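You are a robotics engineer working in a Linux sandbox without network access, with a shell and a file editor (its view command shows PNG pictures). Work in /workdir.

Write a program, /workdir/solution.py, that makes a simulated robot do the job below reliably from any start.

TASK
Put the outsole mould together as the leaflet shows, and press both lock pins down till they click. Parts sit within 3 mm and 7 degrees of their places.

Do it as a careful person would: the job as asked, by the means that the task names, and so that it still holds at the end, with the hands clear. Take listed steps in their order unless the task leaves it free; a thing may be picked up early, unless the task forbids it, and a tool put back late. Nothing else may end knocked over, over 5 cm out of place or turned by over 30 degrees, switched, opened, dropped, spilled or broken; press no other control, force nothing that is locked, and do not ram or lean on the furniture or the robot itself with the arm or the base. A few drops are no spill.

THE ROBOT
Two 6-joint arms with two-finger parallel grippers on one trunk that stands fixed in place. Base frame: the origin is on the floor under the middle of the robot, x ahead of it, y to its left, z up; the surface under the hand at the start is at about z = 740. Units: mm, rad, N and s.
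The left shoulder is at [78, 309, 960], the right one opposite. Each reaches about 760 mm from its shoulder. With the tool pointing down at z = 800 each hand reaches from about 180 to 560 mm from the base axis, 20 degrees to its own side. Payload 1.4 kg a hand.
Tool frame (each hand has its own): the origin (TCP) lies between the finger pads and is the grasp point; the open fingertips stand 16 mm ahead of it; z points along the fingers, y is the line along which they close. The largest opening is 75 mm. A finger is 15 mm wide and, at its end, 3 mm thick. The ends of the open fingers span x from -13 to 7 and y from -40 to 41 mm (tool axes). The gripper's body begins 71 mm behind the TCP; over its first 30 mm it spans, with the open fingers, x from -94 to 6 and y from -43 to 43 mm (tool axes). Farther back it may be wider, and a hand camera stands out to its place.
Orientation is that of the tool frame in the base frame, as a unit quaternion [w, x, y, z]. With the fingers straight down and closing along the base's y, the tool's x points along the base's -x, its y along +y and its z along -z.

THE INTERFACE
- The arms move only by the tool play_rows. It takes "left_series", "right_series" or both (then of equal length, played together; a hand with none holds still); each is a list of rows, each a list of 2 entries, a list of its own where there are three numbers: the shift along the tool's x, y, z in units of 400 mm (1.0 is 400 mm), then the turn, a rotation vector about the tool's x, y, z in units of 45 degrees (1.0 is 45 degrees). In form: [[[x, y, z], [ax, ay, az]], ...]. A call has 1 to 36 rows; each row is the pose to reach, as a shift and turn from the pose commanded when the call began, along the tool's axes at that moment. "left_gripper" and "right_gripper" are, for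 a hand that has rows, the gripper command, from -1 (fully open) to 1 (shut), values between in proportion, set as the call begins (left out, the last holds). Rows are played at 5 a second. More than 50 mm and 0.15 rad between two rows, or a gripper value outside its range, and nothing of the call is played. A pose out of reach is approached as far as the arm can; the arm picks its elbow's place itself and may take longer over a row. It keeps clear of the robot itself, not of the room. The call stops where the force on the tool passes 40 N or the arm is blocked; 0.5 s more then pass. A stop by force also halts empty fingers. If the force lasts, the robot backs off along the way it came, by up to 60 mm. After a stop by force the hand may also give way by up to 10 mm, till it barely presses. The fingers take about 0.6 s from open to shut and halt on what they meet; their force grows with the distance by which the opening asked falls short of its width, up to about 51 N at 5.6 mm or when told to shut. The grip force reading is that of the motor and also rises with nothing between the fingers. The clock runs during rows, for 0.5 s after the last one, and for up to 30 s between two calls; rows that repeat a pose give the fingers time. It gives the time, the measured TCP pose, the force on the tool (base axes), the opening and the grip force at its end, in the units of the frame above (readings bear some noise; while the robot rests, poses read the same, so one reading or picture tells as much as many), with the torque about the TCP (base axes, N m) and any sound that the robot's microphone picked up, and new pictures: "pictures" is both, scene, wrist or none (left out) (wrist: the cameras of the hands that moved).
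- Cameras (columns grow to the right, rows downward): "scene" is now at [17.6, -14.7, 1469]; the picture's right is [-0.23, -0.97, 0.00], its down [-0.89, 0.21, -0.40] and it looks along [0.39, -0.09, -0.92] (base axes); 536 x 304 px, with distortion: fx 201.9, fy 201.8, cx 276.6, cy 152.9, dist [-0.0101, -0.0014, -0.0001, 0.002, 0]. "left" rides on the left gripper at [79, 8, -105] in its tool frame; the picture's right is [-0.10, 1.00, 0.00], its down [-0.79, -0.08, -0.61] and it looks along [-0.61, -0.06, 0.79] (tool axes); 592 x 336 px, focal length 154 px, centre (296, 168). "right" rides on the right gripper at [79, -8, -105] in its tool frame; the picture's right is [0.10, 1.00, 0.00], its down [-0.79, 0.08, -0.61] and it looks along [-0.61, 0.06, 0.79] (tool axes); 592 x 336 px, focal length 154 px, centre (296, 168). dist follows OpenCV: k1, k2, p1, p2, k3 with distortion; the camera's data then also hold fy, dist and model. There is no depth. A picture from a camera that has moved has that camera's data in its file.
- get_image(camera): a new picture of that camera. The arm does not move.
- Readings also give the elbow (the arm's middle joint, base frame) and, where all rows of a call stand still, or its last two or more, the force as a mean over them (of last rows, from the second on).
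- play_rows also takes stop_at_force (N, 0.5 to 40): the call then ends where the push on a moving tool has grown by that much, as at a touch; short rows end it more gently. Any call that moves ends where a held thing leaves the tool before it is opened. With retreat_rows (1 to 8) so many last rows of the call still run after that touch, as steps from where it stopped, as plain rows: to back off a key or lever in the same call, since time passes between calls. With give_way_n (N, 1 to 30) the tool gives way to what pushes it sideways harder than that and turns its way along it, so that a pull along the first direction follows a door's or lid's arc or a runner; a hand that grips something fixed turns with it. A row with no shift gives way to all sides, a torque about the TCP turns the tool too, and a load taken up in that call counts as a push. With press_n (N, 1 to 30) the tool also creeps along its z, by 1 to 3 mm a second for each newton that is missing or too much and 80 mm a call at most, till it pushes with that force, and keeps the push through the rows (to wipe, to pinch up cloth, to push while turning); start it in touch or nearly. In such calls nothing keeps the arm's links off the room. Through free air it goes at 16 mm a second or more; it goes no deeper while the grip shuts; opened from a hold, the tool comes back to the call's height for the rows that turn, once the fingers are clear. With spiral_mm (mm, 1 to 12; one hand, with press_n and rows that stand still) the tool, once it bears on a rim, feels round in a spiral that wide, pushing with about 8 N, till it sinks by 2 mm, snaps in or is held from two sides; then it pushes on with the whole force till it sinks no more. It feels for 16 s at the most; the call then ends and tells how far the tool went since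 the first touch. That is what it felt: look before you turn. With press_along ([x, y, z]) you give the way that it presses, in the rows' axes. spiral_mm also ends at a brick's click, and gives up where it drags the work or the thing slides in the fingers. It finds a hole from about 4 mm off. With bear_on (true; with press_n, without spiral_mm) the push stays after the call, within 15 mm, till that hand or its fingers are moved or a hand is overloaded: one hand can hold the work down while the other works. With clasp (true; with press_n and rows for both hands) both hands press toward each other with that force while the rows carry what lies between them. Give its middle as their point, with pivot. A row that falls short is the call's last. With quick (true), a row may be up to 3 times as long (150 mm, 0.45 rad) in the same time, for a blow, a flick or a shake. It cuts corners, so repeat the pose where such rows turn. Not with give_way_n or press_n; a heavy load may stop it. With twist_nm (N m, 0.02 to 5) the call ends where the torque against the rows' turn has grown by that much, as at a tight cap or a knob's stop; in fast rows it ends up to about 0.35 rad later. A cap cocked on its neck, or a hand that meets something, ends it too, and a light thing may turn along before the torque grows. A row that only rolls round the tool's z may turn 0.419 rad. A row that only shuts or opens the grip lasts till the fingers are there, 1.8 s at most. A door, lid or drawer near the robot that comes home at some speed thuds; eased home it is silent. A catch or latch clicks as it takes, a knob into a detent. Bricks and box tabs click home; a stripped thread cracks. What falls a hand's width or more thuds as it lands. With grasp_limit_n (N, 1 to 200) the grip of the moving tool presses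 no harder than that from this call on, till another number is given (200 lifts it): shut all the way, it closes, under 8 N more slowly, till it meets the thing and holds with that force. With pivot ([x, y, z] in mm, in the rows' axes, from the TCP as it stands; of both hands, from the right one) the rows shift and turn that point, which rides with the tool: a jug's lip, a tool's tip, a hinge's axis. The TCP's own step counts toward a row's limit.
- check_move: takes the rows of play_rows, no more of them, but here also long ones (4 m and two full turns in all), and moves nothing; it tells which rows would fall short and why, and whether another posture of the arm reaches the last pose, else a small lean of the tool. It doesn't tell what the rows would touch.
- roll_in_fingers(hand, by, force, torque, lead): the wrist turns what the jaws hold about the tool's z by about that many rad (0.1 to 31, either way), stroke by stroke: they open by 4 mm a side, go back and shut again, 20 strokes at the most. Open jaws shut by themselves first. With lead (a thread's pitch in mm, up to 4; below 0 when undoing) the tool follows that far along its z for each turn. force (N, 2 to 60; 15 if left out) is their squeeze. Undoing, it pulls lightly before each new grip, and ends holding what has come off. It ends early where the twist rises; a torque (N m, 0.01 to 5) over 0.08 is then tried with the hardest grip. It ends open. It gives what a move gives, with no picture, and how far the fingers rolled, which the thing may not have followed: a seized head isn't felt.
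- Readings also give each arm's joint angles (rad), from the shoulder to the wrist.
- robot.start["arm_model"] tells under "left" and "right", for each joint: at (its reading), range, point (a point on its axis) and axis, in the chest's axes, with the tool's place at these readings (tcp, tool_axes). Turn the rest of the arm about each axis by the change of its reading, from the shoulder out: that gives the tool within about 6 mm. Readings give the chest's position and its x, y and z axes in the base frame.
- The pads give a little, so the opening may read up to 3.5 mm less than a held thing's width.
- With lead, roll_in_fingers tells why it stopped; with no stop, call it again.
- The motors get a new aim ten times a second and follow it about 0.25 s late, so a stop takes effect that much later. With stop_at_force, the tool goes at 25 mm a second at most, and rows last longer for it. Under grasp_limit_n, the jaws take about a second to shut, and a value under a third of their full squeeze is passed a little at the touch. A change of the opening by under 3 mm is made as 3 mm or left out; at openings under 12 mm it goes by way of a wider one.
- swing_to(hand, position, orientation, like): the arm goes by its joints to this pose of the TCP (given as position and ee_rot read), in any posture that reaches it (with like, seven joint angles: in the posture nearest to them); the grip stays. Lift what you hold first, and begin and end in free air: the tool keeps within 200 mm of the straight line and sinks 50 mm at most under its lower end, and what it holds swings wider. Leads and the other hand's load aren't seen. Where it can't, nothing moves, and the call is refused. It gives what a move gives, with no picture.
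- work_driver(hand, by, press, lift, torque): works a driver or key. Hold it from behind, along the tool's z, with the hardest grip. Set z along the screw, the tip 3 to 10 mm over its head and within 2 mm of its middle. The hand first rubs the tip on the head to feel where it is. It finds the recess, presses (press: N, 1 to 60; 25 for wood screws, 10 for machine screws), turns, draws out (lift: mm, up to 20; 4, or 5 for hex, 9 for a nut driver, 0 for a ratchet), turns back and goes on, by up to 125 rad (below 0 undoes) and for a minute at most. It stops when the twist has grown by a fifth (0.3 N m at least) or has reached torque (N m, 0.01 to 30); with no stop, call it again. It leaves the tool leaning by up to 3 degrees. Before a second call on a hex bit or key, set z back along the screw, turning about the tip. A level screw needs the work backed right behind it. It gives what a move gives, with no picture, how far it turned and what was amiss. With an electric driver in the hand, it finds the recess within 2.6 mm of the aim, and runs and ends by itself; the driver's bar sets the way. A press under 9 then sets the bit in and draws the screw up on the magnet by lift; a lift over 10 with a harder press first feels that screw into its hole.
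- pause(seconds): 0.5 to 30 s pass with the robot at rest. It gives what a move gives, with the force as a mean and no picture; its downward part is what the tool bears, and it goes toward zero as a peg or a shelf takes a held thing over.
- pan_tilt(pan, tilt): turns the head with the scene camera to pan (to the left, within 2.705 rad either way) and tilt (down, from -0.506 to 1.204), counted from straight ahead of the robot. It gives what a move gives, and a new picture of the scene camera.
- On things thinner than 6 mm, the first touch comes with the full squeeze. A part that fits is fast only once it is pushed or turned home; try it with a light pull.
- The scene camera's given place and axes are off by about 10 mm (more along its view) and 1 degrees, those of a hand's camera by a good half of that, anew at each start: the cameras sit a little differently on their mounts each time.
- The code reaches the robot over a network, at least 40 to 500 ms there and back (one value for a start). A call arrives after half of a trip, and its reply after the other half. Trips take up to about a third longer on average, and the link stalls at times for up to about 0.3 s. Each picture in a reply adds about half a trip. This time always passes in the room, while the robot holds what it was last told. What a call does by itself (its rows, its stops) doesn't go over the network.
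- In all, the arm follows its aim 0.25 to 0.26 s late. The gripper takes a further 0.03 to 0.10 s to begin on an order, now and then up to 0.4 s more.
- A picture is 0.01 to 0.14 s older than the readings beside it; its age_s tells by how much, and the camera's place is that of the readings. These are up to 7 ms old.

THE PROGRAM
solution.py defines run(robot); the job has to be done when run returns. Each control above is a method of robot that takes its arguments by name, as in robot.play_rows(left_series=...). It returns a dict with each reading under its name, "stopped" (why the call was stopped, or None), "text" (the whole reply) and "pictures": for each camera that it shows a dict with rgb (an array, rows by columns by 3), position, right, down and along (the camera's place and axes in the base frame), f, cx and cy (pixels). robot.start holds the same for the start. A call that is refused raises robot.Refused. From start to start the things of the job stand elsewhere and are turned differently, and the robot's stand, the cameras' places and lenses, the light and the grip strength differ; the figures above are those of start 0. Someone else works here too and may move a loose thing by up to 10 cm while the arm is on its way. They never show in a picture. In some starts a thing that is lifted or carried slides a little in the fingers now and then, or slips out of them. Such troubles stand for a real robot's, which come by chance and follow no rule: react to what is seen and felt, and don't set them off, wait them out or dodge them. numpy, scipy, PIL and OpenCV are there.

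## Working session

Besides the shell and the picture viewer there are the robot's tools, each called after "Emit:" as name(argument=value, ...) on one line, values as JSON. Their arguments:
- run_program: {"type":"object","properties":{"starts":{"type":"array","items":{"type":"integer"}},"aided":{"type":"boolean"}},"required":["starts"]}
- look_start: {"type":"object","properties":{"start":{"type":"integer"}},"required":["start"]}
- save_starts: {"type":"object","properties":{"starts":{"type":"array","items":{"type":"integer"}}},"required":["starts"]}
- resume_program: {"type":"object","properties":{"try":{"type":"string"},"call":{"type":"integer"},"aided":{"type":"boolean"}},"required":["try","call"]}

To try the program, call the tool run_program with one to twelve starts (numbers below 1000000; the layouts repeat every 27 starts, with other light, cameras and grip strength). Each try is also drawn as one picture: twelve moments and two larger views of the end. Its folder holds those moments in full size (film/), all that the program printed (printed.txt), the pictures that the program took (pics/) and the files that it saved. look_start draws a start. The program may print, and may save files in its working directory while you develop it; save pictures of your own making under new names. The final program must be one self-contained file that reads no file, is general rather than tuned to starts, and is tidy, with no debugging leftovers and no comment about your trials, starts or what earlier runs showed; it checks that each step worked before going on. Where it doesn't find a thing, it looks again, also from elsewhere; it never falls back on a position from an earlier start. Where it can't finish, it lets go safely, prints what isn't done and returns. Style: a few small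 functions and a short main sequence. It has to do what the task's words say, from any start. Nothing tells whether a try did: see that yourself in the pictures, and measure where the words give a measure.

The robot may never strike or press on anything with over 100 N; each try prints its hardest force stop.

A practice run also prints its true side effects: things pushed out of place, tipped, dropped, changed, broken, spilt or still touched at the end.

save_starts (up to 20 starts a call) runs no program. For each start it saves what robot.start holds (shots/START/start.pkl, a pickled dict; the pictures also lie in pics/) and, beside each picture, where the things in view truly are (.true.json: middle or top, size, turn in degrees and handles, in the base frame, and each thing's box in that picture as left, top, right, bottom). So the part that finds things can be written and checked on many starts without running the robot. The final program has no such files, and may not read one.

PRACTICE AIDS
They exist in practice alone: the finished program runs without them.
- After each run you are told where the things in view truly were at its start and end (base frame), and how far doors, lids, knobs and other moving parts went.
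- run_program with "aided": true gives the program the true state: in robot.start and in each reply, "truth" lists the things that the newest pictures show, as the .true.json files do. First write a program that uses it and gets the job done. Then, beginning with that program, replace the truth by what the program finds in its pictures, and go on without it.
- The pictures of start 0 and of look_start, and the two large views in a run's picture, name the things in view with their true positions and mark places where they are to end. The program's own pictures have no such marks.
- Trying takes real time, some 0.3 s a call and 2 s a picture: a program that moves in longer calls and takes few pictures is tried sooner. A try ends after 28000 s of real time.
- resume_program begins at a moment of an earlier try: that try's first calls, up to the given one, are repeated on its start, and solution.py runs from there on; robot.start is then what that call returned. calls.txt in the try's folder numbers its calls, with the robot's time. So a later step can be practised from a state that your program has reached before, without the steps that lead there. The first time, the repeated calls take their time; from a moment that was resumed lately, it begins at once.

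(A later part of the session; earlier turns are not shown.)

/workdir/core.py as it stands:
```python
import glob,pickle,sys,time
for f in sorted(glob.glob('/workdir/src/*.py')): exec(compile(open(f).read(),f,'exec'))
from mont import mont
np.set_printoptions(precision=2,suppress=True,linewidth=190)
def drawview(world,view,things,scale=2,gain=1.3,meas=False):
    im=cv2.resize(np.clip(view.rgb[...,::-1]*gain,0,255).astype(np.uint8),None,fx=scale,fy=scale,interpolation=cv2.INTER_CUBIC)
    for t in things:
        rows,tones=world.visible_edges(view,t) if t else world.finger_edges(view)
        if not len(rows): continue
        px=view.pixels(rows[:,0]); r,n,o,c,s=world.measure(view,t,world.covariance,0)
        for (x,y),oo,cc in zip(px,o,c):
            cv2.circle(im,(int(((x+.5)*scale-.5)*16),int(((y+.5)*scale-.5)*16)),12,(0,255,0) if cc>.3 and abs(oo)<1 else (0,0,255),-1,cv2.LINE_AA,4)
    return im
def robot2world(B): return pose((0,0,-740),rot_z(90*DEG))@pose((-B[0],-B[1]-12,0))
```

```bash
cd /workdir; cat src/50_arm.py src/60_cell.py
```

```text
# ---------------------------------------------------------------- moving an arm

STICKING = np.array([4, 16, 13, 10, 7, 5]) / 1000
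STIFFNESS = np.array([80, 80, 80, 10, 10, 10]) * 1000
LEVERS = np.array([450, 450, 350, 240, 170, 100])
OPEN, EMPTY = 75, 1.5
FINGERTIP = np.array([7, 0, 16])


class Arm(ArmModel):
    """Moves an arm in its joints' terms, leading each joint by what its friction holds back."""

    def __init__(self, robot, name):
        super().__init__(name, robot.start)
        self.robot, self.aim, self.heard = robot, self.angles, ''
        self.leads = np.array([-STICKING, STICKING])
        self.rest = np.array([0.6 * self.side, 0, 0.3, 1.2, 0, 0])

    def solve(self, tools):
        """The joint readings at which the tool truly has these poses."""
        angles = joint_angles(inverse(self.root()) @ tools)
        return angles - self.bias(angles if angles.ndim == 1 else self.angles)

    def bearing(self, point):
        """The heading from the shoulder to a point."""
        return math.atan2(*(point - self.root()[:3, 3])[1::-1])

    def nearest(self, tool):
        return np.clip(self.solve(tool), JOINT_LOW + 0.03, JOINT_HIGH - 0.03)

    def strain(self, tools):
        """How awkward these poses are for the arm; infinite where they are out of reach."""
        angles = self.solve(tools)
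        room = np.minimum(angles - JOINT_LOW, JOINT_HIGH - angles)
        stretch = np.maximum(-0.3 - angles[..., 2], 0) / 0.25
        cost = (0.1 / np.maximum(room, 0.01)).sum(-1) + 0.7 * np.square(angles[..., 4:]).sum(-1) + stretch ** 2
        return np.where(room.min(-1) > 0.07, cost, np.inf)

    def play(self, aims, width=None, **options):
        """Plays rows through these joint aims."""
        aims = [aim for start, end in zip([self.aim, *aims], aims) for aim in self.sweep(start, end)]
        while len(aims) > 36:
            self.play(aims[:36], width)
            aims = aims[36:]
        start = inverse(chain(self.aim)[0])
        steps = [start @ chain(aim)[0] for aim in aims]
        options[self.name + '_series'] = [[list(step[:3, 3] / 400), list(rotation_vector(step[:3, :3]) / (45 * DEG))]
                                          for step in steps]
        if width is not None:
            options[self.name + '_gripper'] = float(np.clip(1 - 2 * width / OPEN, -1, 1))
        try:
            reply = self.robot.play_rows(**options)
        except self.robot.Refused as refusal:
            raise Trouble(f'the {self.name} arm refused a move: {refusal}') from None
        self.read(reply)
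        self.heard += str(reply.get('heard', ''))
        self.aim = self.angles if reply['stopped'] else np.array(aims[-1])
        if reply['stopped'] or 'out of reach' in reply['text']:
            self.settle_aim()
            raise Trouble(f"the {self.name} arm fell short: {reply['stopped'] or 'out of reach'}")
        if self.load and self.width < EMPTY:
            raise Trouble(f'the {self.load.name} slipped out of the fingers')
        return reply

    def settle_aim(self):
        """Makes the pose at which the arm stands its commanded pose."""
        tool = self.shoulder @ chain(self.angles)[0]
        turn = np.roll(Rotation.from_matrix(tool[:3, :3]).as_quat(), 1)
        with contextlib.suppress(self.robot.Refused):
            reply = self.robot.swing_to(hand=self.name, position=list(tool[:3, 3]), orientation=list(turn))
            self.aim = self.angles
            self.read(reply)

    def sweep(self, start, end, step=35):
        """Joint aims that lead evenly from start to end."""
        poses = [chain(angles)[0] for angles in np.linspace(start, end, 5)]
        twists = np.array([twist_between(a, b) for a, b in zip(poses, poses[1:])])
        count = 4 * max(norm(twists[:, :3], axis=1).max() / step, norm(twists[:, 3:], axis=1).max() / 0.12)
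        return list(np.linspace(start, end, int(count) + 2)[1:])

    def line(self, start, end, step):
        """Joint aims that keep the tool on the straight line between two poses."""
        twist = twist_between(start, end)
        count = int(max(norm(twist[:3]) / step, norm(twist[3:]) / 0.07)) + 1
        return [self.nearest(nudged(start, twist * (k + 1) / count)) for k in range(count)]

    def loading(self, angles, force, point):
        """How far the aims must lead the joints for a point of the hand to exert this force."""
        push = force @ self.root()[:3, :3]
        return np.r_[push, np.cross(chain(angles)[0][:3, :3] @ point, push)] @ jacobian(angles) / STIFFNESS

    def led(self, path):
        """The aims that lead each joint along a path against its friction and the load, and the share of each lead."""
        def carrying(angles):
            return self.loading(angles, self.load.weight * UP, self.load.pose[:3, 3]) if self.load else 0

        low, high = self.leads
        share, aims = np.clip((self.aim - self.angles - carrying(self.angles) - low) / (high - low), 0, 1), []
        for last, angles in zip([self.angles, *path], path):
            share = np.clip(share + (angles - last) * LEVERS, 0, 1)
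            aims.append(angles + carrying(angles) + low + share * (high - low))
        return aims, share

    def follow(self, path, width=None):
        """Moves along a path through free air and learns the leads from what is missing at its end."""
        aims, share = self.led(path + path[-1:])
        self.play(aims, width)
        missing = path[-1] - self.angles
        if np.abs(missing).max() < 0.025:
            self.leads += 0.3 * np.clip(missing, -0.01, 0.01) * [share == 0, share == 1]
            self.leads = np.clip(self.leads, np.outer((-2, 0.1), STICKING), np.outer((-0.1, 2), STICKING))

    def glide(self, tool, step=8):
        self.follow(self.line(self.tool(), tool, step))

    def creep(self, tool, point, tolerance):
        """Brings a point of the hand to its place in a tool pose, against whatever drags at it."""
        self.glide(tool, 2)
        for _ in range(10):
            if norm((moved(tool, point) - moved(self.tool(), point)) * (1, 1, 0.3)) < tolerance:
                break
            self.play([self.aim + 0.8 * (self.nearest(tool) - self.angles)] * 2)

    def urge(self, steps):
        """Goes through steps of (tool pose, force, rows), loading the joints so that the load or fingertip pushes thus."""
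        path, loads, start, before = [], [], self.tool(), np.zeros(3)
        point = self.load.pose[:3, 3] if self.load else FINGERTIP
        for tool, force, rows in steps:
            for share in np.arange(1, rows + 1) / rows:
                path.append(self.nearest(nudged(start, twist_between(start, tool) * share)))
                loads.append(self.loading(path[-1], before + (force - before) * share, point))
            start, before = tool, force
        return self.play(list(np.add(self.led(path)[0], loads)))

    def grip(self, width):
        self.play([self.aim] * 5, width)

    def squeeze(self):
        """Shuts the fingers gently before it shuts them hard, as a blow can fling a tapering part away."""
        for limit, rows in ((15, 7), (200, 3)):
            self.play([self.aim] * rows, 0, grasp_limit_n=limit)


# ---------------------------------------------------------------- keeping clear of things

@functools.lru_cache(maxsize=None)
def gripper_points(width):
    """Rows of a point on the hand, in the tool's frame, and the room that it needs."""
    points = []
    for z in (16, 13, 9, 4, -3, -11, -22, -34, -45, -56):
        back = np.interp(z, (-56, -34, 13, 16), (-55, -42.6, -12.8, -8))
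        thick = np.interp(z, (-50, -11, 14), (24, 7.4, 3.1))
        room = np.interp(z, (-56, 13), (6, 1))
        for x in np.linspace(back, 7, int((7 - back) / 8) + 2):
            points += [(x, side * (width / 2 + y), z, room) for side in (-1, 1) for y in (0, thick)]
    points += [(x, y, z, 8) for x in np.linspace(-94, 6, 8) for y in np.linspace(-43, 43, 7) for z in (-71, -101)]
    points += [(x, y, -105, 24) for x in (25, 50, 79) for y in (-14, 14)]
    return np.array(points + [(-44, 0, -135, 50), (-44, 0, -175, 60)])


def clearance(points, room, things):
    """The least spare room between these points and the table or any of the things."""
    least = (points[..., 2] - room).min()
    room = np.broadcast_to(room, points.shape[:-1])
    for thing in things:
        local = moved(inverse(thing.pose), points)
        near = (np.abs(local - thing.middle) < thing.extent + room[..., None] + 25).all(-1)
        if near.any():
            least = min(least, *((prism.distance(local[near]) - room[near]).min() for prism in thing.prisms))
    return least


def hand_clearance(tools, widths, things):
    points = np.vstack([gripper_points(round(width)) for width in widths])
    return clearance(np.array([moved(tool, points[:, :3]) for tool in tools]), points[:, 3], things)


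# ---------------------------------------------------------------- looking and finding

LOOSE = {'green': ['heel', 'arch', 'ball', 'toe'], 'pale': ['frame', 'lid'], 'brown': ['stocked rack', 'filler'],
         'yellow': ['stamp', 'bush'], 'red': ['lock pin'], 'copper': ['vent'], 'steel': ['guide pin']}
SURVEY = [(-300, -80), (-400, -170), (-380, 100), (-200, 110), (-100, -170),
          (220, -140), (380, -50), (280, 110), (60, 90)]
ON_TABLE = np.array([3, 3, 0.2, 0.003, 0.003, 0.08])
IN_RACK = np.array([2, 2, 0.5, 0.01, 0.01, 0])
ON_A_PART = np.array([3, 3, 2.5, 0.12, 0.12, 0.08])


def looking(point, distance, yaw, pitch):
    """The tool's pose and the camera's place for a look at a point just beyond the fingers."""
    axes = hand_axes(yaw, pitch)
    eye = point - axes @ (-0.29, 0, 0.956) * distance
    return pose(eye - axes @ (79, 0, -105), axes), eye


class Cell(World):
    """The robot at the table: it travels, looks and finds the parts."""

    def __init__(self, robot):
        super().__init__([Arm(robot, 'right'), Arm(robot, 'left')])
        self.arm, self.eyes, self.leads = self.arms[0], [], []
        self.missing = [*LOOSE['green'], *LOOSE['pale'], *LOOSE['brown'], 'stamp', 'lock pin', 'lock pin']
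        self.fallen, self.suspects = set(), set()
        self.add('next workplace', pose((-645, 0, 0)), np.zeros(6))

    def named(self, name):
        return [thing for thing in self.things if thing.name == name]

    def standing(self, but=None):
        return [thing for thing in self.things if not thing.holder and thing is not but]

    def path_clearance(self, arm, path, width):
        tools = [arm.root() @ chain(angles + arm.bias(arm.angles))[0] for angles in path]
        least = min(hand_clearance(tools, {width, arm.width}, self.standing()), min(tool[2, 3] for tool in tools) - 50)
        if arm.load:
            points = np.array([moved(tool @ arm.load.pose, arm.load.corners[::3]) for tool in tools])
            least = min(least, clearance(points, np.array(3), self.standing()))
        return least

    def travel(self, arm, tool, width=None):
        """Takes a hand to a pose, after the other hand has made room."""
        if arm is not self.arm:
            self.park(self.arm)
            self.arm = arm
        self.route(arm, tool, width)

    def route(self, arm, tool, width=None):
        """Goes up, across and down to a pose, no higher than is needed to keep clear of everything."""
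        start, routes = arm.tool(), []
        for height, pull in itertools.product((0, 20, 45, 75, 110, 150), (0, 0.3, 0.7)):
            level = max(start[2, 3], tool[2, 3]) + height
            above = [raised(end, level - end[2, 3]) for end in (start, tool)]
            first, last = (arm.nearest(end) for end in above)
            middle = (first + last) / 2
            middle[1:4] += pull * (arm.rest - middle)[1:4]
            path = [first] + arm.sweep(first, middle, 12) + arm.sweep(middle, last, 12)
            routes.append((self.path_clearance(arm, path, width or arm.width), above, first, middle, last))
            if routes[-1][0] > 22:
                break
        room, above, first, middle, last = max(routes, key=lambda route: route[0] - route[1][0][2, 3] / 50)
        if room < 0:
            raise Trouble(f'the {arm.name} hand has no free way')
        arm.follow([*arm.line(start, above[0], 20), first, *arm.sweep(first, middle), *arm.sweep(middle, last), last,
                    last, *arm.line(above[1], tool, 12)], width)

    def park(self, arm):
        if norm(arm.angles - arm.rest) > 0.1:
            self.route(arm, arm.tool(arm.rest))

    def picture(self, arm):
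        reply = arm.play([arm.aim], pictures='wrist')
        self.age(arm)
        return View(arm, reply['pictures'][arm.name])

    def look(self, arm, view=None):
        """Takes a picture and fits to it all that is known and near."""
        view = view or self.picture(arm)
        things = [thing for thing in self.things if thing.prisms[0].tone
                  and norm(thing.where()[:3, 3] - view.camera[:3, 3]) < 300 + 2 * thing.extent[0]]
        view.shares = dict.fromkeys(self.things, -1)
        if things:
            shares, kept = self.observe(view, things, least=0.62)
            if not kept:
                self.doubt((arm, 'wobble'), 3 * ARM_ERRORS['wobble'])
                shares, _ = self.observe(view, things)
            view.shares.update(zip(things, shares))
        for thing, share in view.shares.items():
            if share > 0.5:
                self.suspects.discard(thing)
            elif 0 <= share < 0.15:
                self.suspects.add(thing)
        return view

    def look_at(self, point, distance, arms=None):
        """Looks at a point from the best place near this distance, and not from where it did lately."""
        point, options = np.array(point, float), []
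        for arm in arms or self.arms:
            for turn, pitch, farther in itertools.product((0, -25, 25, -55, 55), range(-30, 51, 10), (0, 40, 100, 180)):
                tool, eye = looking(point, distance + farther, arm.bearing(point) + turn * DEG, pitch * DEG)
                again = sum(norm(eye - before) < 60 and norm(point - aim) < 30 for before, aim in self.eyes[-12:])
                cost = farther / 50 + ((pitch + 10) / 35) ** 2 + (arm is not self.arm) + 2 * again
                options.append((cost + arm.strain(tool), arm, tool, eye))
        round_it = point + np.array([(0, 0, 0), (22, 0, -6), (-22, 0, -6), (0, 22, -6), (0, -22, -6)])
        others = [thing for thing in self.standing() if clearance(point[None] * (1, 1, 0) + 15 * UP, np.zeros(1), [thing]) > 0]
        options = [(cost + hidden(round_it, eye, others) @ (6, 1, 1, 1, 1), arm, tool, eye)
                   for cost, arm, tool, eye in sorted(options, key=lambda option: option[0])[:120] if cost < np.inf]
        for _, arm, tool, eye in sorted(options, key=lambda option: option[0]):
            if hand_clearance([tool], {OPEN}, self.standing()) > 12:
                self.eyes.append((eye, point))
                self.travel(arm, tool, OPEN)
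                return self.look(arm)
        raise Trouble('no hand can look there')

    @contextlib.contextmanager
    def watching(self, arm, point):
        """Has the other hand look at a point from the side for as long as this one works there."""
        watcher = arm.other

        def cost(tool):
            blocked = hand_clearance([tool], {0}, self.standing()) < 15
            return watcher.strain(tool) + 12 * (tool[:3, 1] @ arm.tool()[:3, 1]) ** 2 - 6 * tool[2, 2] + 100 * blocked

        try:
            for distance in (235, 290, 350):
                tools = [looking(point, distance, watcher.bearing(point) + turn * DEG, pitch * DEG)[0]
                         for turn in range(-40, 41, 10) for pitch in (30, 40, 50)]
                with contextlib.suppress(Trouble):
                    self.route(watcher, min(tools, key=cost), 0)
                    break
            yield watcher
        finally:
            self.park(watcher)

    def find_mould(self, arm):
        """Finds the fixed base and learns the arm's errors from a few views of it."""
        for aside in (0, 60, -60):
            self.travel(arm, pose((-40 * arm.side + aside, -100, 240), hand_axes((90 - 15 * arm.side) * DEG, 15 * DEG)))
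            view = self.picture(arm)
            if self.find_fingers(view) > 0.5 and self.find_base(view):
                break
        else:
            raise Trouble(f'the {arm.name} camera does not find the base')
        views = []
        for x, y, z, yaw, pitch in ((20, -100, 190, 15, 40), (100, -70, 150, -15, 20), (110, -130, 130, 55, 25),
                                    (40, -110, 120, 0, 30)):
            tool = pose((-arm.side * x, y, z), hand_axes((90 - arm.side * yaw) * DEG, pitch * DEG))
            if arm.strain(tool) < np.inf:
                self.travel(arm, tool)
                views.append(self.picture(arm))
                self.observe(views[-1], [self.base, None])
        return views

    def find_leaflet(self, views):
        turns = np.arange(-24, 25) * DEG
        score, foot = views[0].search('leaflet foot', pose((0, 160, 0)), (0, 160), 160, turns, [self.base], views[1:])[0]
        if score < 0.1:
            raise Trouble('the leaflet is not to be seen')
        self.add('leaflet', foot @ pose(axes=rot_x(75 * DEG)), np.zeros(6))

    def get_ready(self):
        """Finds the mould with each hand, what stands in the way, and the parts."""
        right, left = self.arms
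        self.park(left)
        views = self.find_mould(right)
        self.add('robot', right.root() @ inverse(right.shoulder), np.zeros(6))
        self.find_leaflet(views + self.find_mould(left))
        self.survey(self.missing)

    def recognise(self, view, names, spot, radius):
        """The name and pose of the part that fits best near the spot, if any does."""
        fits = [(1.05, None, None)]
        for name in set(names):
            for rest in rests(name)[:1 + (name in self.fallen)]:
                turns = [0] if name in ROUND and rest[2, 2] > 0.5 else np.arange(0, 360, 5) * DEG
                matches = view.search(name, pose(spot) @ rest, spot, radius, turns, self.standing())
                for _ in range(4):
                    if matches and matches[0][0] > 0.15:
                        score, where = matches[0]
                        thing = self.add(name, where, ON_A_PART if spot[2] else ON_TABLE)
                        fits.append((min(0.25 + score / 2, 0.65) + self.observe(view, [thing], least=2)[0][0], name, where))
                        self.remove(thing)
                        matches = [match for match in matches if norm(twist_between(where, match[1])[3:]) > 0.6]
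        return max(fits, key=lambda fit: fit[0])[1:]

    def forget(self, thing):
        """Counts a part as missing, to be looked for first where it was."""
        self.note(moved(thing.where(), thing.middle)[:2], [thing.name], 300 if thing.extent[0] > 100 else 160)
        self.missing.append(thing.name)
        self.remove(thing)

    def note(self, spot, names, distance):
        self.leads.append({'spot': spot, 'names': names, 'distance': distance, 'looks': 0})

    def stock_rack(self, view, where):
        """Expects the small parts in the rack's seats; the rack counts as found only if the bush is seen there."""
        things = [self.add('rack', where, ON_TABLE)]
        self.observe(view, things)
        for name, seats in RACK_SEATS.items():
            depth = 20 if name == 'guide pin' else 7
            things += [self.add(name, things[0].pose @ pose((x, 0, RACK_TOP - depth)), IN_RACK) for x in seats]
        if self.observe(view, self.named('bush'))[0][0] < 0.45:
            self.missing.append('stocked rack')
            for thing in things:
                self.remove(thing)

    def ground(self, view, spot):
        """The point on top of a thing, or on the table, on which a part lies that appears at this spot."""
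        for height in range(LID_TOP, 0, -1):
            point = np.c_[view.shadow(np.array([(*spot, 8)]), height + 8), height]
            if clearance(point - 0.5 * UP, np.zeros(1), self.standing()) < 0:
                return point[0]
        return np.r_[spot, 0]

    def follow_blobs(self, view, aim):
        """Recognises the missing things that are near enough in this view, and notes the rest for a closer look."""
        for tone, kinds in LOOSE.items():
            blobs = view.blobs(tone, self.standing()) if set(kinds) & set(self.missing) else []
            for area, spot in sorted(blobs, key=lambda blob: -blob[0]):
                names = [name for name in kinds if (name in self.missing or tone == 'green')
                         and 0.25 < area / cv2.contourArea(np.float32(SHAPES[name][0].outline)) < 12]
                if clearance(np.array([(*spot, 9)]), np.array(8), self.standing()) < 0:
                    names = [name for name in names if name in self.fallen]
                if not set(names) & set(self.missing):
                    continue
                large = area > 2500 and tone != 'green'
                ground = self.ground(view, spot) if set(names) & self.fallen else np.r_[spot, 0]
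                spot = ground[:2]
                near = norm(ground - view.camera[:3, 3]) < (380 if large else 230) or norm(spot - aim) < 25
                name, where = self.recognise(view, names, ground, 60 if large else 16) if near else (None, None)
                if name in self.missing:
                    self.missing.remove(name)
                    if name == 'stocked rack':
                        self.stock_rack(view, where)
                    else:
                        self.observe(view, [self.add(name, where, ON_A_PART if ground[2] else ON_TABLE)])
                if (not name or name in self.missing) and all(norm(spot - lead['spot']) > 25 for lead in self.leads):
                    self.note(spot, names, 300 if large else 160)

    def survey(self, wanted):
        """Looks over the table until none of the wanted parts is missing; tells whether that came about."""
        spots = list(SURVEY)
        while set(wanted) & set(self.missing):
            leads = [lead for lead in self.leads if lead['looks'] < 3 and set(lead['names']) & set(self.missing) & set(wanted)
                     and (lead['distance'] > 200 or self.named('rack'))
                     and all(norm(lead['spot'] - moved(thing.pose, thing.middle)[:2]) > 20 for thing in self.standing())]
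            if leads:
                lead = min(leads, key=lambda lead: 1000 * lead['looks'] + norm(lead['spot'] - self.arm.tool()[:2, 3]))
                lead['looks'] += 1
                spot, distance = lead['spot'], lead['distance']
            elif spots:
                spot, distance = np.array(spots.pop(0)), 280
            else:
                break
            try:
                self.follow_blobs(self.look_at((*spot, 12), distance), spot)
            except Trouble:
                continue
        self.leads = []
        return not set(wanted) & set(self.missing)
```

```bash
cd /workdir; cat src/70_plan.py src/90_main.py dev/hook.py; cat res.py res2.py
```

```text
# ---------------------------------------------------------------- choosing a grip

FINGER_CORNERS = np.array([(7, 0, 16), (-8, 0, 16), (-12.8, 0, 13), (-42.6, 0, -34)])
HANDLES = {'heel': (0, 1), 'lid': (1,), 'lock pin': (0, 1)}
PAD = np.array([0, 0, 12])
ROD_PADS = ((1, 0, 13), (-4, 0, 12), (-1, 0, 9.5), (-7, 0, 13.5), (4, 0, 13.5))
Grips = collections.namedtuple('Grips', 'tools widths costs')
Hold = collections.namedtuple('Hold', 'cost arm grip width opening start goal seat')


def closing_lines(prism):
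    """Middle, heading, width and cost of the lines along which the fingers meet two opposite faces."""
    loops = [prism.outline] + [hole for hole in prism.holes if np.ptp(hole) > 30]
    starts, ends = np.vstack(loops), np.vstack([np.roll(loop, -1, 0) for loop in loops])
    moments = cv2.moments(np.float32(prism.outline))
    centre = np.array([moments['m10'], moments['m01']]) / moments['m00']
    for yaw, offset in itertools.product(np.arange(0, 180, 5) * DEG, (0, -4, 4, -10, 10, -18, 18, -26, 26)):
        ahead, across = rot_z(yaw)[:2, :2].T
        before, after = (starts - centre) @ ahead - offset, (ends - centre) @ ahead - offset
        k = (before > 0) != (after > 0)
        points = starts[k] + (ends - starts)[k] * (before[k] / (before - after)[k])[:, None]
        slants = np.arcsin(np.abs(unit((ends - starts)[k]) @ across)) / DEG
        order = np.argsort(points @ across)
        for first, second in {(0, 1), (len(order) - 2, len(order) - 1), (0, len(order) - 1)} if k.any() else ():
            pair = order[[first, second]]
            middle, width = points[pair].mean(0), norm(np.diff(points[pair], axis=0))
            if slants[pair].max() < 16 and width < 64:
                yield middle, yaw, width, np.square(slants[pair] / 10).sum() + norm(middle - centre) / 15


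@functools.lru_cache(maxsize=None)
def grips(name):
    """All the ways to hold a part, as poses of the tool in its frame."""
    found = []
    for prism in [SHAPES[name][k] for k in HANDLES.get(name, (0,))]:
        lines = [((0, 0), 0, 2 * prism.outline[0, 0], 0)] if name in ROUND else closing_lines(prism)
        overlaps = [overlap for overlap in (6.5, 8.3, 10.5, 14, 18) if overlap < prism.top - prism.bottom - 1.5][-3:]
        for (middle, yaw, width, cost), pitch in itertools.product(lines, np.arange(-45, 56, 5) * DEG):
            for turn, overlap in itertools.product((0,) if name in ROUND else (0, math.pi), overlaps):
                axes = hand_axes(yaw + turn, pitch)
                corners = FINGER_CORNERS @ axes.T
                place = np.r_[middle - (axes @ (-1, 0, 16 - overlap / 2))[:2], prism.top - overlap - corners[:, 2].min()]
                found.append((pose(place, axes), width, cost + 15 / overlap))
        if name in ROUND:
            heights = np.arange(max((prism.bottom + prism.top) / 2, prism.top - 12), prism.bottom + 5, -12)
            for pitch, pad in itertools.product(np.arange(40, 141, 5) * DEG, ROD_PADS):
                for axes, height in itertools.product((hand_axes(0, pitch), hand_axes(0, -pitch)), heights):
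                    cost = 2 + pad[2] / 5 + (SHAPES[name][0].top - height) / 30
                    found.append((pose(UP * height - axes @ pad, axes), lines[0][2], cost))
    return Grips(*(np.array(column) for column in zip(*found)))


class Site:
    """What it costs each arm to hold a thing at one place, for each grip and each stance that it allows.

    A round part allows any turn about its axis. A lying rod may also be taken askew, as the pads swivel
    it into line. Collisions are looked for only when a stance is about to be chosen.
    """

    def __init__(self, cell, thing, where, seat=None):
        self.arms, self.grips, self.seat = cell.arms, grips(thing.name), seat
        self.obstacles, self.checked = cell.standing(but=thing) + [Thing(thing.name, where)], set()
        spins = np.arange(0, 360, 15) * DEG if thing.name in ROUND else [0]
        self.tools = np.array([where @ pose(axes=rot_z(spin)) for spin in spins]) @ self.grips.tools[:, None]
        lying = abs(where[2, 2]) < 0.3
        swivels = np.array([0, -20, 20, -40, 40] if lying and where is thing.pose else [0]) * DEG
        self.tools = np.hstack([swivelled(self.tools, swivel) for swivel in swivels])
        swivel, width = np.abs(np.repeat(swivels, len(spins))), self.grips.widths[:, None]
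        self.openings = width / np.cos(swivel) + 18 * np.tan(swivel) + (6 if seat else 12)
        pitch = np.arctan2(-self.tools[..., 2, 0], -self.tools[..., 2, 2]) / DEG
        tilt = np.abs(self.tools[..., 2, 1])
        usable = (tilt < (0.55 if lying else 0.15)) & (np.abs(pitch - 5) < 62) & ((swivel == 0) | (width < 12))
        if seat and seat.name == 'lock pin':
            usable &= pitch > 0
        awkward = (pitch / 30) ** 2 + (tilt / 0.2) ** 2 + 3 * (swivel > 0) + (swivel / 0.35) ** 2
        self.costs = np.full((len(self.arms), *usable.shape), np.inf)
        for costs, arm in zip(self.costs, self.arms):
            above = raised(self.tools[usable], 10 + (seat.entry if seat else 15))
            costs[usable] = np.maximum(arm.strain(self.tools[usable]), arm.strain(above)) + awkward[usable]
        self.least = self.costs.min(2)

    def stance(self, arm, grip):
        """The thing's pose as it lies in the fingers in the best stance, and the opening that this takes."""
        best = self.costs[arm, grip].argmin()
        return self.tools[grip, best] @ inverse(self.grips.tools[grip]), self.openings[grip, best]

    def is_free(self, arm, grip):
        best = self.costs[arm, grip].argmin()
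        if (grip, best) not in self.checked:
            self.checked.add((grip, best))
            tools = [raised(self.tools[grip, best], height) for height in (0, 10, 20, 35)]
            if hand_clearance(tools, {self.openings[grip, best]}, self.obstacles) < 0:
                self.costs[:, grip, best] = np.inf
                self.least[:, grip] = self.costs[:, grip].min(1)
        return self.costs[arm, grip, best] < np.inf

    def cheapest(self, onward):
        """The free arm and grip that cost least here and onward, and that cost."""
        while True:
            costs = self.least + onward
            arm, grip = np.unravel_index(costs.argmin(), costs.shape)
            if costs[arm, grip] == np.inf or self.is_free(arm, grip):
                return arm, grip, costs[arm, grip]


def swivelled(tools, angle):
    """The tool poses turned about the upright line through their pads."""
    pads, turned = tools[..., :3, 3] + tools[..., :3, :3] @ PAD, pose(axes=rot_z(angle)) @ tools
    turned[..., :3, 3] += pads - pads @ rot_z(angle).T
    return turned


def first_hold(start, stopovers, goal):
    """The first hold on the cheapest way from start to goal by two stopovers at most, or None."""
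    sites = [goal, *stopovers]
    while True:
        holding = np.array([site.least for site in sites])
        left, onward = np.r_[0, np.full(len(stopovers), np.inf)], []
        for _ in range(3 if stopovers else 1):
            onward.append(holding + start.grips.costs + left[:, None, None])
            left = np.minimum(left, (holding + onward[-1].min(0)).min((1, 2)) + 1)
        here, holds = start, []
        for costs in reversed(onward):
            arm, grip, cost = here.cheapest(costs.min(0))
            there = sites[costs[:, arm, grip].argmin()]
            if cost == np.inf and here is start:
                return None
            if cost == np.inf or not there.is_free(arm, grip):
                break
            pick_up, opening = here.stance(arm, grip)
            holds.append(Hold(cost, start.arms[arm], start.grips.tools[grip], start.grips.widths[grip], opening,
                              pick_up, there.stance(arm, grip)[0], there.seat))
            here = there
            if here is goal:
                return holds[0]


def free_spots(cell, thing, rest):
    """Poses in which the thing could be put down on the table, resting thus and with room round it."""
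    for x, y, turn in itertools.product(range(-280, 281, 70), (-220, -165, -110, -40), np.arange(0, 360, 30) * DEG):
        where = pose((x, y, 0), rot_z(turn)) @ rest
        corners = moved(where, thing.corners)
        if turn and thing.name in ROUND and rest[2, 2] > 0.5 or corners[:, 1].min() < -255:
            continue
        if clearance(corners * (1, 1, 0) + 20 * UP, np.array(19), cell.standing(thing)) > 0:
            yield where


# ---------------------------------------------------------------- the job

LOCKS = [seat for seat in SEATS if seat.name == 'lock pin']


def assemble(cell):
    cell.get_ready()
    for seat in SEATS:
        cell.fit(seat)
    cell.mend()
    for seat in LOCKS:
        cell.lock(seat)
    cell.mend()


def run(robot):
    cell = Fitter(robot)
    try:
        assemble(cell)
    except Trouble as trouble:
        unfitted = [seat.name for seat in SEATS if seat not in cell.fitted]
        print(f'Not finished, as {trouble}. Not in place: {", ".join(unfitted) or "nothing"}. '
              f'Lock pins not pressed home: {len(LOCKS) - len(cell.locked)}.')
        with contextlib.suppress(Trouble):
            cell.recover()
    with contextlib.suppress(Trouble):
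        cell.park(cell.arm)


# ======== development harness
import builtins, pickle, sys, time, traceback
np.set_printoptions(precision=2, suppress=True, linewidth=200)
_out = open('out.txt', 'w')
LOG = []
import re
def dbg(*a): builtins.print(f'[{len(LOG)}]', re.sub(r'(?<=[\[ ]) +','',' '.join(map(str,a))), file=_out, flush=True)
KEYS=set()
class Tap:
    def __init__(s, robot): s._r = robot; s.start = robot.start; s.Refused = robot.Refused; s.last = robot.start
    def __getattr__(s, name):
        f = getattr(s._r, name)
        def call(**kw):
            try: o = f(**kw)
            except s.Refused as e:
                LOG.append((name, kw, {'refused': str(e)})); dbg('REFUSED', name, e); raise
            LOG.append((name, kw, o)); s.last = o
            if o.get('stopped'): dbg('STOPPED', o['stopped'][:150])
            for line in o['text'].split('\n'):
                if name!='check_move' and re.search('heard|reach',line): dbg('SOUND',line[:150])
            return o
        return call
NAMES={'heel tread plate':'heel','arch tread plate':'arch','ball tread plate':'ball','toe tread plate':'toe','size stamp':'stamp','heel filler':'filler','mould frame':'frame','mould lid':'lid','guide pin':'guide pin','air vent':'vent','pouring bush':'bush','lock pin':'lock pin'}
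TAP=[]
def all_truth():
    for o in [TAP[0].start]+[l[2] for l in LOG]:
        t=o.get('truth') or []
        yield from (t['things'] if isinstance(t,dict) else t)
BASE=[]
def base_centre():
    if BASE: return BASE[0]
    for t in all_truth():
        if t['name']=='pouring bush': return np.array([t['centre'][0]+104,t['centre'][1]-324.7,740])
def truth_of(thing):
    B=base_centre(); m=moved(thing.where(),thing.middle)
    if B is None: return ''
    t=TAP[0].last.get('truth') or []
    c=[(rot_z(90*DEG)@(t['centre']-B),t) for t in (t['things'] if isinstance(t,dict) else t) if NAMES.get(t['name'])==thing.name]
    if not c: return ''
    p,t=min(c,key=lambda x:norm(x[0]-m)); return f"true err {np.round(m-p,1)} yaw {t['yaw']+90:.0f} tilt {t['tilt']}"
def show(thing):
    w=thing.where(); return f"{thing.name} {np.round(w[:3,3],1)} yaw {heading(w)/DEG:.1f} up {np.round(w[:2,2]/DEG,1)} {truth_of(thing)}"
def drawview(world,view,things,scale=2,gain=1.2):
    im=cv2.resize(np.clip(view.rgb[...,::-1]*gain,0,255).astype(np.uint8),None,fx=scale,fy=scale,interpolation=cv2.INTER_CUBIC)
    for t in things:
        rows,tones=world.visible_edges(view,t) if t.prisms[0].tone else ([],0)
        if t.name=='leaflet':
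            for x,y in view.pixels(moved(t.pose,t.corners[len(t.corners)//2:])): cv2.circle(im,(int(x*scale),int(y*scale)),1,(255,0,0),-1)
        if not len(rows): continue
        px=view.pixels(rows[:,0]); r,n,o,c,s=world.measure(view,t,world.covariance,0)
        for (x,y),oo,cc in zip(px,o,c):
            cv2.circle(im,(int(((x+.5)*scale-.5)*16),int(((y+.5)*scale-.5)*16)),12,(0,255,0) if cc>.3 and abs(oo)<1 else (0,0,255),-1,cv2.LINE_AA,4)
    return im
def wrap(cls,name):
    def deco(f):
        old=getattr(cls,name); setattr(cls,name,lambda s,*a,**k:f(old,s,*a,**k))
    return deco
@wrap(Cell,'look')
def _(old,s,arm,*a,**k):
    E={k:x.copy() for k,x in arm.errors.items()}; v=old(s,arm,*a,**k); E,arm.errors=arm.errors,E; T=arm.tool(); arm.errors=E; e=twist_between(T,arm.tool())
    dbg('look',arm.name[0],np.round(arm.tool()[:3,3]),'inn',np.round(e[:3],1),' '.join(f'{t.name[:3]}{g*100:.0f}' for t,g in v.shares.items() if g>=0),f'q3 {arm.angles[2]:.1f} |',rel(arm) if arm.load else rel(arm.other) if arm.other.load else '')
    cv2.imwrite(f'o{len(LOG):04d}.jpg',drawview(s,v,s.things)); return v
@wrap(Cell,'recognise')
def _(old,s,view,names,spot,radius,*x):
    o2=s.observe; R=[]
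    def obs(v,th,*a,**k): g=o2(v,th,*a,**k); R.append(f'{th[0].name}@{heading(th[0].pose)/DEG:.0f}:{g[0][0]:.2f}'); return g
    s.observe=obs
    try: n,w=old(s,view,names,spot,radius,*x)
    finally: del s.observe
    dbg('  recognise',np.round(spot),' '.join(sorted(R,key=lambda r:-float(r.split(':')[1]))[:3]),'->',n and show(Thing(n,w))); return n,w
SNAP={}
@wrap(Cell,'picture')
def _(old,s,arm):
    v=old(s,arm)
    SNAP[len(LOG)]=dict(arm=arm.name,cov=np.float32(s.covariance),things=[(t.name,t.pose.copy(),t.holder and t.holder.name) for t in s.things],
        arms={a.name:dict(errors={k:e.copy() for k,e in a.errors.items()},angles=a.angles,direction=a.direction,width=a.width,table_hue=a.table_hue,table_light=getattr(a,'table_light',None)) for a in s.arms})
    return v
_init=Trouble.__init__
def _tinit(s,*a): _init(s,*a); dbg('TROUBLE',*a)
Trouble.__init__=_tinit
def rel(arm):
    t=arm.load
    return f"{t.name} {np.round(t.where()[:3,3],1)} up {np.round(t.where()[:2,2]/DEG,1)} yaw {heading(t.where())/DEG:.1f} {truth_of(t).split(' yaw')[0][5:]}" if t else f"T {np.round(arm.tool()[:3,3],1)}"
WATCH=[]
def watch():
    t=TAP[0].last.get('truth') or []; B=base_centre(); out=''
    for x in (t['things'] if isinstance(t,dict) else t) if WATCH else ():
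        n=NAMES.get(x['name']); p=rot_z(90*DEG)@(x['centre']-B)
        if n in('vent','guide pin','lock pin') and p[2]>30 and abs(p[1])<40 and p[0]*WATCH[0]>0 and abs(p[0])<150:
            out+=f"{n[0].upper()}({p[0]:.0f},{p[1]:.0f},{p[2]-30*(n=='lock pin'):.0f})t{x['tilt']}"+(f"y{x['yaw']:.0f} " if n=='vent' else ' ')
    return out
def force(arm): return np.round(rot_z(90*DEG)@TAP[0].last[arm.name+'_wrist_force'],1)
@wrap(Arm,'glide')
def _(old,s,tool,*a,**k):
    r=old(s,tool,*a,**k); e=twist_between(tool,s.tool()); dbg('  glide err',np.round(e[:3],1),np.round(e[3:]/DEG,1),'F',force(s),rel(s)); return r
@wrap(Arm,'grip')
def _(old,s,w,**k):
    T=s.tool(); r=old(s,w,**k); dbg('  grip',round(w,1),'moved',np.round(s.tool()[:3,3]-T[:3,3],1),'w',s.width,rel(s),'leads',np.int32(s.leads.ravel()*1000)); return r
@wrap(Arm,'squeeze')
def _(old,s):
    T=s.tool(); old(s); dbg('  grip 0 moved',np.round(s.tool()[:3,3]-T[:3,3],1),'w',s.width,rel(s))
CHUNK=[0]
@wrap(Arm,'urge')
def _(old,s,steps,*a,**k):
    if CHUNK[0]:
        def play(aims,**kk):
            del s.play
            for i in range(0,len(aims),CHUNK[0]):
                r=s.play(aims[i:i+CHUNK[0]],**kk); dbg('     .',i+CHUNK[0],'F',force(s),rel(s))
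            return r
        s.play=play
    r=old(s,steps,*a,**k); e=twist_between(steps[-1][0],s.tool()); dbg('  urge  lag',np.round(e[:3],1),np.round(e[3:]/DEG,1),'F',force(s),rel(s),watch()); return r
KIN=[]
@wrap(Arm,'read')
def _(old,s,r):
    old(s,r); KIN.append((len(LOG),s.name,getattr(s,'aim',s.angles).copy(),s.angles.copy(),np.r_[r[s.name+'_wrist_force'],r[s.name+'_torque']],r.get(s.name+'_mean force'),r['t']))
def pitch_of(T): return round(math.atan2(-T[2,0],-T[2,2])/DEG)
def desc(h): return '-' if not h else f'{h.arm.name[0]} c{h.cost:.1f} w{h.width:.0f} p{pitch_of(h.start@h.grip)}/{pitch_of(h.goal@h.grip)} y{heading(-h.start@h.grip)/DEG:.0f}/{heading(-h.goal@h.grip)/DEG:.0f}'
def state(s):
    return dict(cov=s.covariance.copy(),things=[(t.name,t.pose.copy(),t.holder and t.holder.name) for t in s.things],arm=s.arm.name,missing=list(s.missing),fallen=set(s.fallen),origin=s.origin,base=base_centre(),
      locked=[SEATS.index(k) for k in s.locked],fitted=[(SEATS.index(k),s.things.index(t)) for k,t in s.fitted.items()],
      arms={a.name:{k:v for k,v in pickle.loads(pickle.dumps({k:v for k,v in a.__dict__.items() if k not in('robot','load','other')})).items()} for a in s.arms})
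def restore(robot,S):
    c=Fitter(robot); A={a.name:a for a in c.arms}
    for t in list(c.things): c.remove(t)
    for name,where,h in S['things']:
        t=c.add(name,where.copy(),np.zeros(6)); t.holder=A.get(h)
        if h: A[h].load=t
    c.locked={SEATS[i] for i in S.get('locked',())}; c.origin=S.get('origin')
    c.base=c.things[0]; c.covariance=S['cov']; c.arm=A[S['arm']]; c.missing=S['missing']; c.fallen=S.get('fallen',set()); BASE.extend([S['base']] if S.get('base') is not None else []); c.fitted={SEATS[i]:c.things[j] for i,j in S['fitted']}
    for h,d in S['arms'].items(): A[h].__dict__.update(d)
    if not c.named('robot'): c.add('robot',c.arms[0].root()@inverse(c.arms[0].shoulder),np.zeros(6))
    return c
CHECK={}
@wrap(Fitter,'fit')
def _(old,s,seat):
    CHECK[SEATS.index(seat)]=(len(LOG),state(s)); dbg('=====',SEATS.index(seat),seat.name,'t',TAP[0].last['t']); old(s,seat); dbg('===== done',show(s.fitted[seat]))
@wrap(Fitter,'plan')
def _(old,s,thing,seat):
    t0=time.time(); h=old(s,thing,seat)
    if not h: dbg('== no plan',show(thing)); return h
    dbg('== plan',show(thing),'|',desc(h),f'o{h.opening:.0f} tilt{(h.start@h.grip)[2,1]:.2f}','->',h.seat and h.seat.name,np.round(h.goal[:3,3]),f'{time.time()-t0:.1f}s'); return h
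@wrap(Fitter,'feel_in')
def _(old,s,arm,seat,goal,way,lean,aside):
    dbg('== feel',seat.name,np.round(way[:2],1),round(lean/DEG),aside,'goal',np.round(s.place_of(seat)[:3,3],1)); old(s,arm,seat,goal,way,lean,aside)
@wrap(Fitter,'sink')
def _(old,s,*a):
    r=old(s,*a); dbg('== sunk',r,np.round(a[0].load.where()[:3,3]-a[2][:3,3],1),truth_of(a[0].load)); return r
@wrap(Fitter,'check_load')
def _(old,s,arm,*a):
    p=arm.load.pose.copy(); old(s,arm,*a); e=twist_between(p,arm.load.pose)
    if norm(e[:3])>1.5 or norm(e[3:])>2*DEG: dbg('== slid',np.round(e[:3],1),np.round(e[3:]/DEG,1),rel(arm))
@wrap(Fitter,'drag')
def _(old,s,thing):
    CHECK['drag',len(LOG)]=(len(LOG),state(s)); dbg('== drag',show(thing)); old(s,thing); dbg('== dragged',show(thing))
@wrap(Fitter,'recover')
def _(old,s):
    dbg('== recover',s.arm.width); old(s)
@wrap(Fitter,'press')
def _(old,s,pin):
    CHECK['press',len(s.locked)]=(len(LOG),state(s)); WATCH[:]=[pin.pose[0,3]]; dbg('== press',show(pin)); r=old(s,pin); dbg('== pressed',r,show(pin),watch()); WATCH[:]=[]; return r
@wrap(Fitter,'is_seated')
def _(old,s,thing,seat):
    r=old(s,thing,seat); dbg('== seated',r,show(thing)); return r
real_run=run
@wrap(Fitter,'steer')
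def _(old,s,arm,*a):
    old(s,arm,*a); dbg('== steered',rel(arm),watch())
@wrap(Fitter,'thread')
def _(old,s,arm,seat,stance):
    WATCH[:]=[seat.place[0]]; CHECK['thread',SEATS.index(seat)]=(len(LOG),state(s)); dbg('== thread')
    try: old(s,arm,seat,stance); dbg('== caught',rel(arm),watch())
    finally: WATCH[:]=[]
@wrap(Arm,'creep')
def _(old,s,tool,point,tol):
    n=len(LOG); old(s,tool,point,tol); dbg('  creep',len(LOG)-n,np.round(moved(s.tool(),point)-moved(tool,point),1),force(s),watch())
@wrap(Fitter,'mend')
def _(old,s):
    CHECK['mend',len(s.locked)]=(len(LOG),state(s)); dbg('===== mend'); old(s)
def run(robot):
    tap = Tap(robot)
    TAP.append(tap)
    try: main(tap)
    except Exception:
        dbg(traceback.format_exc()[-700:]); builtins.print(traceback.format_exc()[-150:])
    finally: pickle.dump((dict(robot.start), LOG), open('log.pkl', 'wb')); pickle.dump(SNAP,open('snap.pkl','wb')); pickle.dump(KIN,open('kin.pkl','wb')); pickle.dump(CHECK,open('check.pkl','wb'))
# res.py run key [seats expr] : builds solution.py that resumes at a check point
import pickle,sys,base64,zlib,os,numpy as np
run,key=sys.argv[1],eval(sys.argv[2]); n,S=pickle.load(open(f'/workdir/runs/{run}/check.pkl','rb'))[key]
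if S.get('base') is None:
    st,L=pickle.load(open(f'/workdir/runs/{run}/log.pkl','rb'))
    for o in [st]+[l[2] for l in L]:
        t=o.get('truth') or []
        b=[x for x in (t['things'] if isinstance(t,dict) else t) if x['name']=='pouring bush']
        if b: S['base']=np.array([b[0]['centre'][0]+104,b[0]['centre'][1]-324.7,740]); break
body=sys.argv[3] if len(sys.argv)>3 else '[c.fit(s) for s in SEATS if s not in c.fitted]; c.park(c.arm)'
open('/workdir/dev/res.py','w').write(f"import base64,zlib\ndef main(robot):\n    c=restore(robot,pickle.loads(zlib.decompress(base64.b64decode({base64.b64encode(zlib.compress(pickle.dumps(S)))!r}))))\n    {body}\n")
os.system('/workdir/mk.sh '+os.environ.get('X','')+' dev/res.py'); L=range(int(open(f'/workdir/runs/{run}/out.txt').read().split('\n[')[-1].split(']')[0])) if not os.path.exists(f'/workdir/runs/{run}/log.pkl') else pickle.load(open(f'/workdir/runs/{run}/log.pkl','rb'))[1]
print('resume',run,'at call',len(open(f'/workdir/runs/{run}/calls.txt').readlines())-len(L)+n)
# res2.py run key exp.py : builds solution.py with STATE of a check point and an experiment file defining main
import pickle,sys,base64,zlib,os,numpy as np
run,key=sys.argv[1],eval(sys.argv[2]); n,S=pickle.load(open(f'/workdir/runs/{run}/check.pkl','rb'))[key]
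st,L=pickle.load(open(f'/workdir/runs/{run}/log.pkl','rb'))
if S.get('base') is None:
    for o in [st]+[l[2] for l in L]:
        t=o.get('truth') or []
        b=[x for x in (t['things'] if isinstance(t,dict) else t) if x['name']=='pouring bush']
        if b: S['base']=np.array([b[0]['centre'][0]+104,b[0]['centre'][1]-324.7,740]); break
open('/workdir/dev/res.py','w').write(f"import base64,zlib\nSTATE=pickle.loads(zlib.decompress(base64.b64decode({base64.b64encode(zlib.compress(pickle.dumps(S)))!r})))\n")
os.system('/workdir/mk.sh dev/res.py '+' '.join(sys.argv[3:]))
print('resume',run,'at call',len(open(f'/workdir/runs/{run}/calls.txt').readlines())-len(L)+n)
```

```bash
cd /workdir; cat sn.py ed.py lg.sh; cat an.py | head -60; ls runs | tail -15; df -h . | tail -1
```

```text
from core import *
import core,functools
class Fake:
    Refused=Exception
    def __init__(s,st): s.start=st
@functools.lru_cache(2)
def files(run): return pickle.load(open(f'/workdir/runs/{run}/log.pkl','rb')),pickle.load(open(f'/workdir/runs/{run}/snap.pkl','rb'))
def load(run,n):
    (st,L),S=files(run); S=S[n]; c=[x for x in (globals().get('Fitter'),globals().get('Cell')) if x][0](Fake(st)); A={a.name:a for a in c.arms}
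    for t in list(c.things): c.remove(t)
    for name,where,h in S['things']:
        t=c.add(name,where.copy(),np.zeros(6)); t.holder=A.get(h)
        if h: A[h].load=t
    c.base=c.things[0]; c.covariance=np.float64(S['cov'])
    for h,d in S['arms'].items():
        A[h].__dict__.update({k:({kk:vv.copy() for kk,vv in v.items()} if k=='errors' else v) for k,v in d.items()}); A[h].aim=A[h].angles
    a=A[S['arm']]; c.arm=a
    return c,a,View(a,L[n-1][2]['pictures'][a.name])
def ortho(v,M,z,w,h,res):
    u,t=np.meshgrid((np.arange(int(w*res))+.5)/res-w/2,-((np.arange(int(h*res))+.5)/res-h/2))
    P=moved(M,np.stack([u,t,np.full_like(u,z)],-1)); return np.clip(sampled(v.rgb,v.pixels(P))[...,::-1]*150/np.exp(v.arm.table_light),0,255).astype(np.uint8)
def crop(c,v,point,things,half=45,scale=6):
    im=drawview(c,v,[t for t in things if t.prisms[0].tone],scale); x,y=np.int32(v.pixels(np.array(point,float))*scale); im=np.pad(im,((half*scale,)*2,(half*scale,)*2,(0,0)))
    return im[y:y+2*half*scale,x:x+2*half*scale]
def sub(p,*pairs):
    p='/workdir/'+p; s=open(p).read()
    for a,b in zip(pairs[::2],pairs[1::2]):
        assert a in s,(p,a); s=s.replace(a,b)
    open(p,'w').write(s)
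def between(p,a,b,new):
    p='/workdir/'+p; s=open(p).read(); i=s.index(a); j=s.index(b,i) if b else len(s); open(p,'w').write(s[:i]+new+s[j:])
#!/bin/bash
# lg.sh run from to [pattern to drop]
awk -v a=$2 -v b=$3 -F'[][]' '$2>=a && $2<=b' /workdir/runs/$1/out.txt | grep -vE "${4:-glide err}" | sed -E 's/ leads \[.*//; s/ (lid|rac|fra|ven|bus|gui|loc)[0-9]+\b/&/g' | cut -c1-${W:-190}
import sys,re
for run in sys.argv[1:]:
    print('##',run); cur=None; out=[]; n0=0
    for l in open(f'/workdir/runs/{run}/out.txt'):
        m=re.match(r'\[(\d+)\] (.*)',l)
        if not m: out.append(l.strip()[:100]); continue
        n,t=int(m[1]),m[2]
        if t.startswith('===== done'):
            e=re.search(r'err \[(.*?)\].*tilt (\d+)',t); continue
        if t.startswith('====='): out.append(f"\n{n}:{re.sub(r' t [0-9.]+','',t[6:])}")
        elif t.startswith('== plan'):
            h=re.search(r'\| (\w) c([\d.]+) w(\d+) p(\S+).*-> (\w+)',t); out.append(f'{h[1]}c{float(h[2]):.0f}w{h[3]}p{h[4]}'+('>T' if h[5]=='None' else ''))
        elif t.startswith('== sunk'): out.append('ok' if 'True' in t else f'x@{n}')
        elif t.startswith('== seated False'): out.append(f'UNSEATED@{n}')
        elif t.startswith('== slid'): out.append(f'slid@{n}')
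        elif t.startswith('TROUBLE'): out.append(f'<{n} {t[8:60]}>')
        elif t.startswith('== drag '): out.append(f'DRAG@{n}')
        elif t.startswith('STOPPED'): out.append(f'STOP@{n}')
        elif t.startswith('== catch'): out.append(f'catch@{n}')
        elif t.startswith('== caught'): out.append(re.sub(r'.*\] (?=[GVL])','',t))
        elif t.startswith('== pressed'): out.append(f'pressed@{n} '+t.split()[2]+' '+re.sub(r'.*tilt \d+','',t))
        elif t.startswith('SOUND heard'): out.append(f'({t[13:30]})')
    print(' '.join(out).replace(' \n',' | '))
044_start3
044_start5
044_start6
045_start5
046_start3
047_start3
048_start3
049_start4
050_start0
050_start2
050_start4
050_start7
051_start4
052_start4
053_start6
/dev/vda        252G  6.0G   76G   8% /
```

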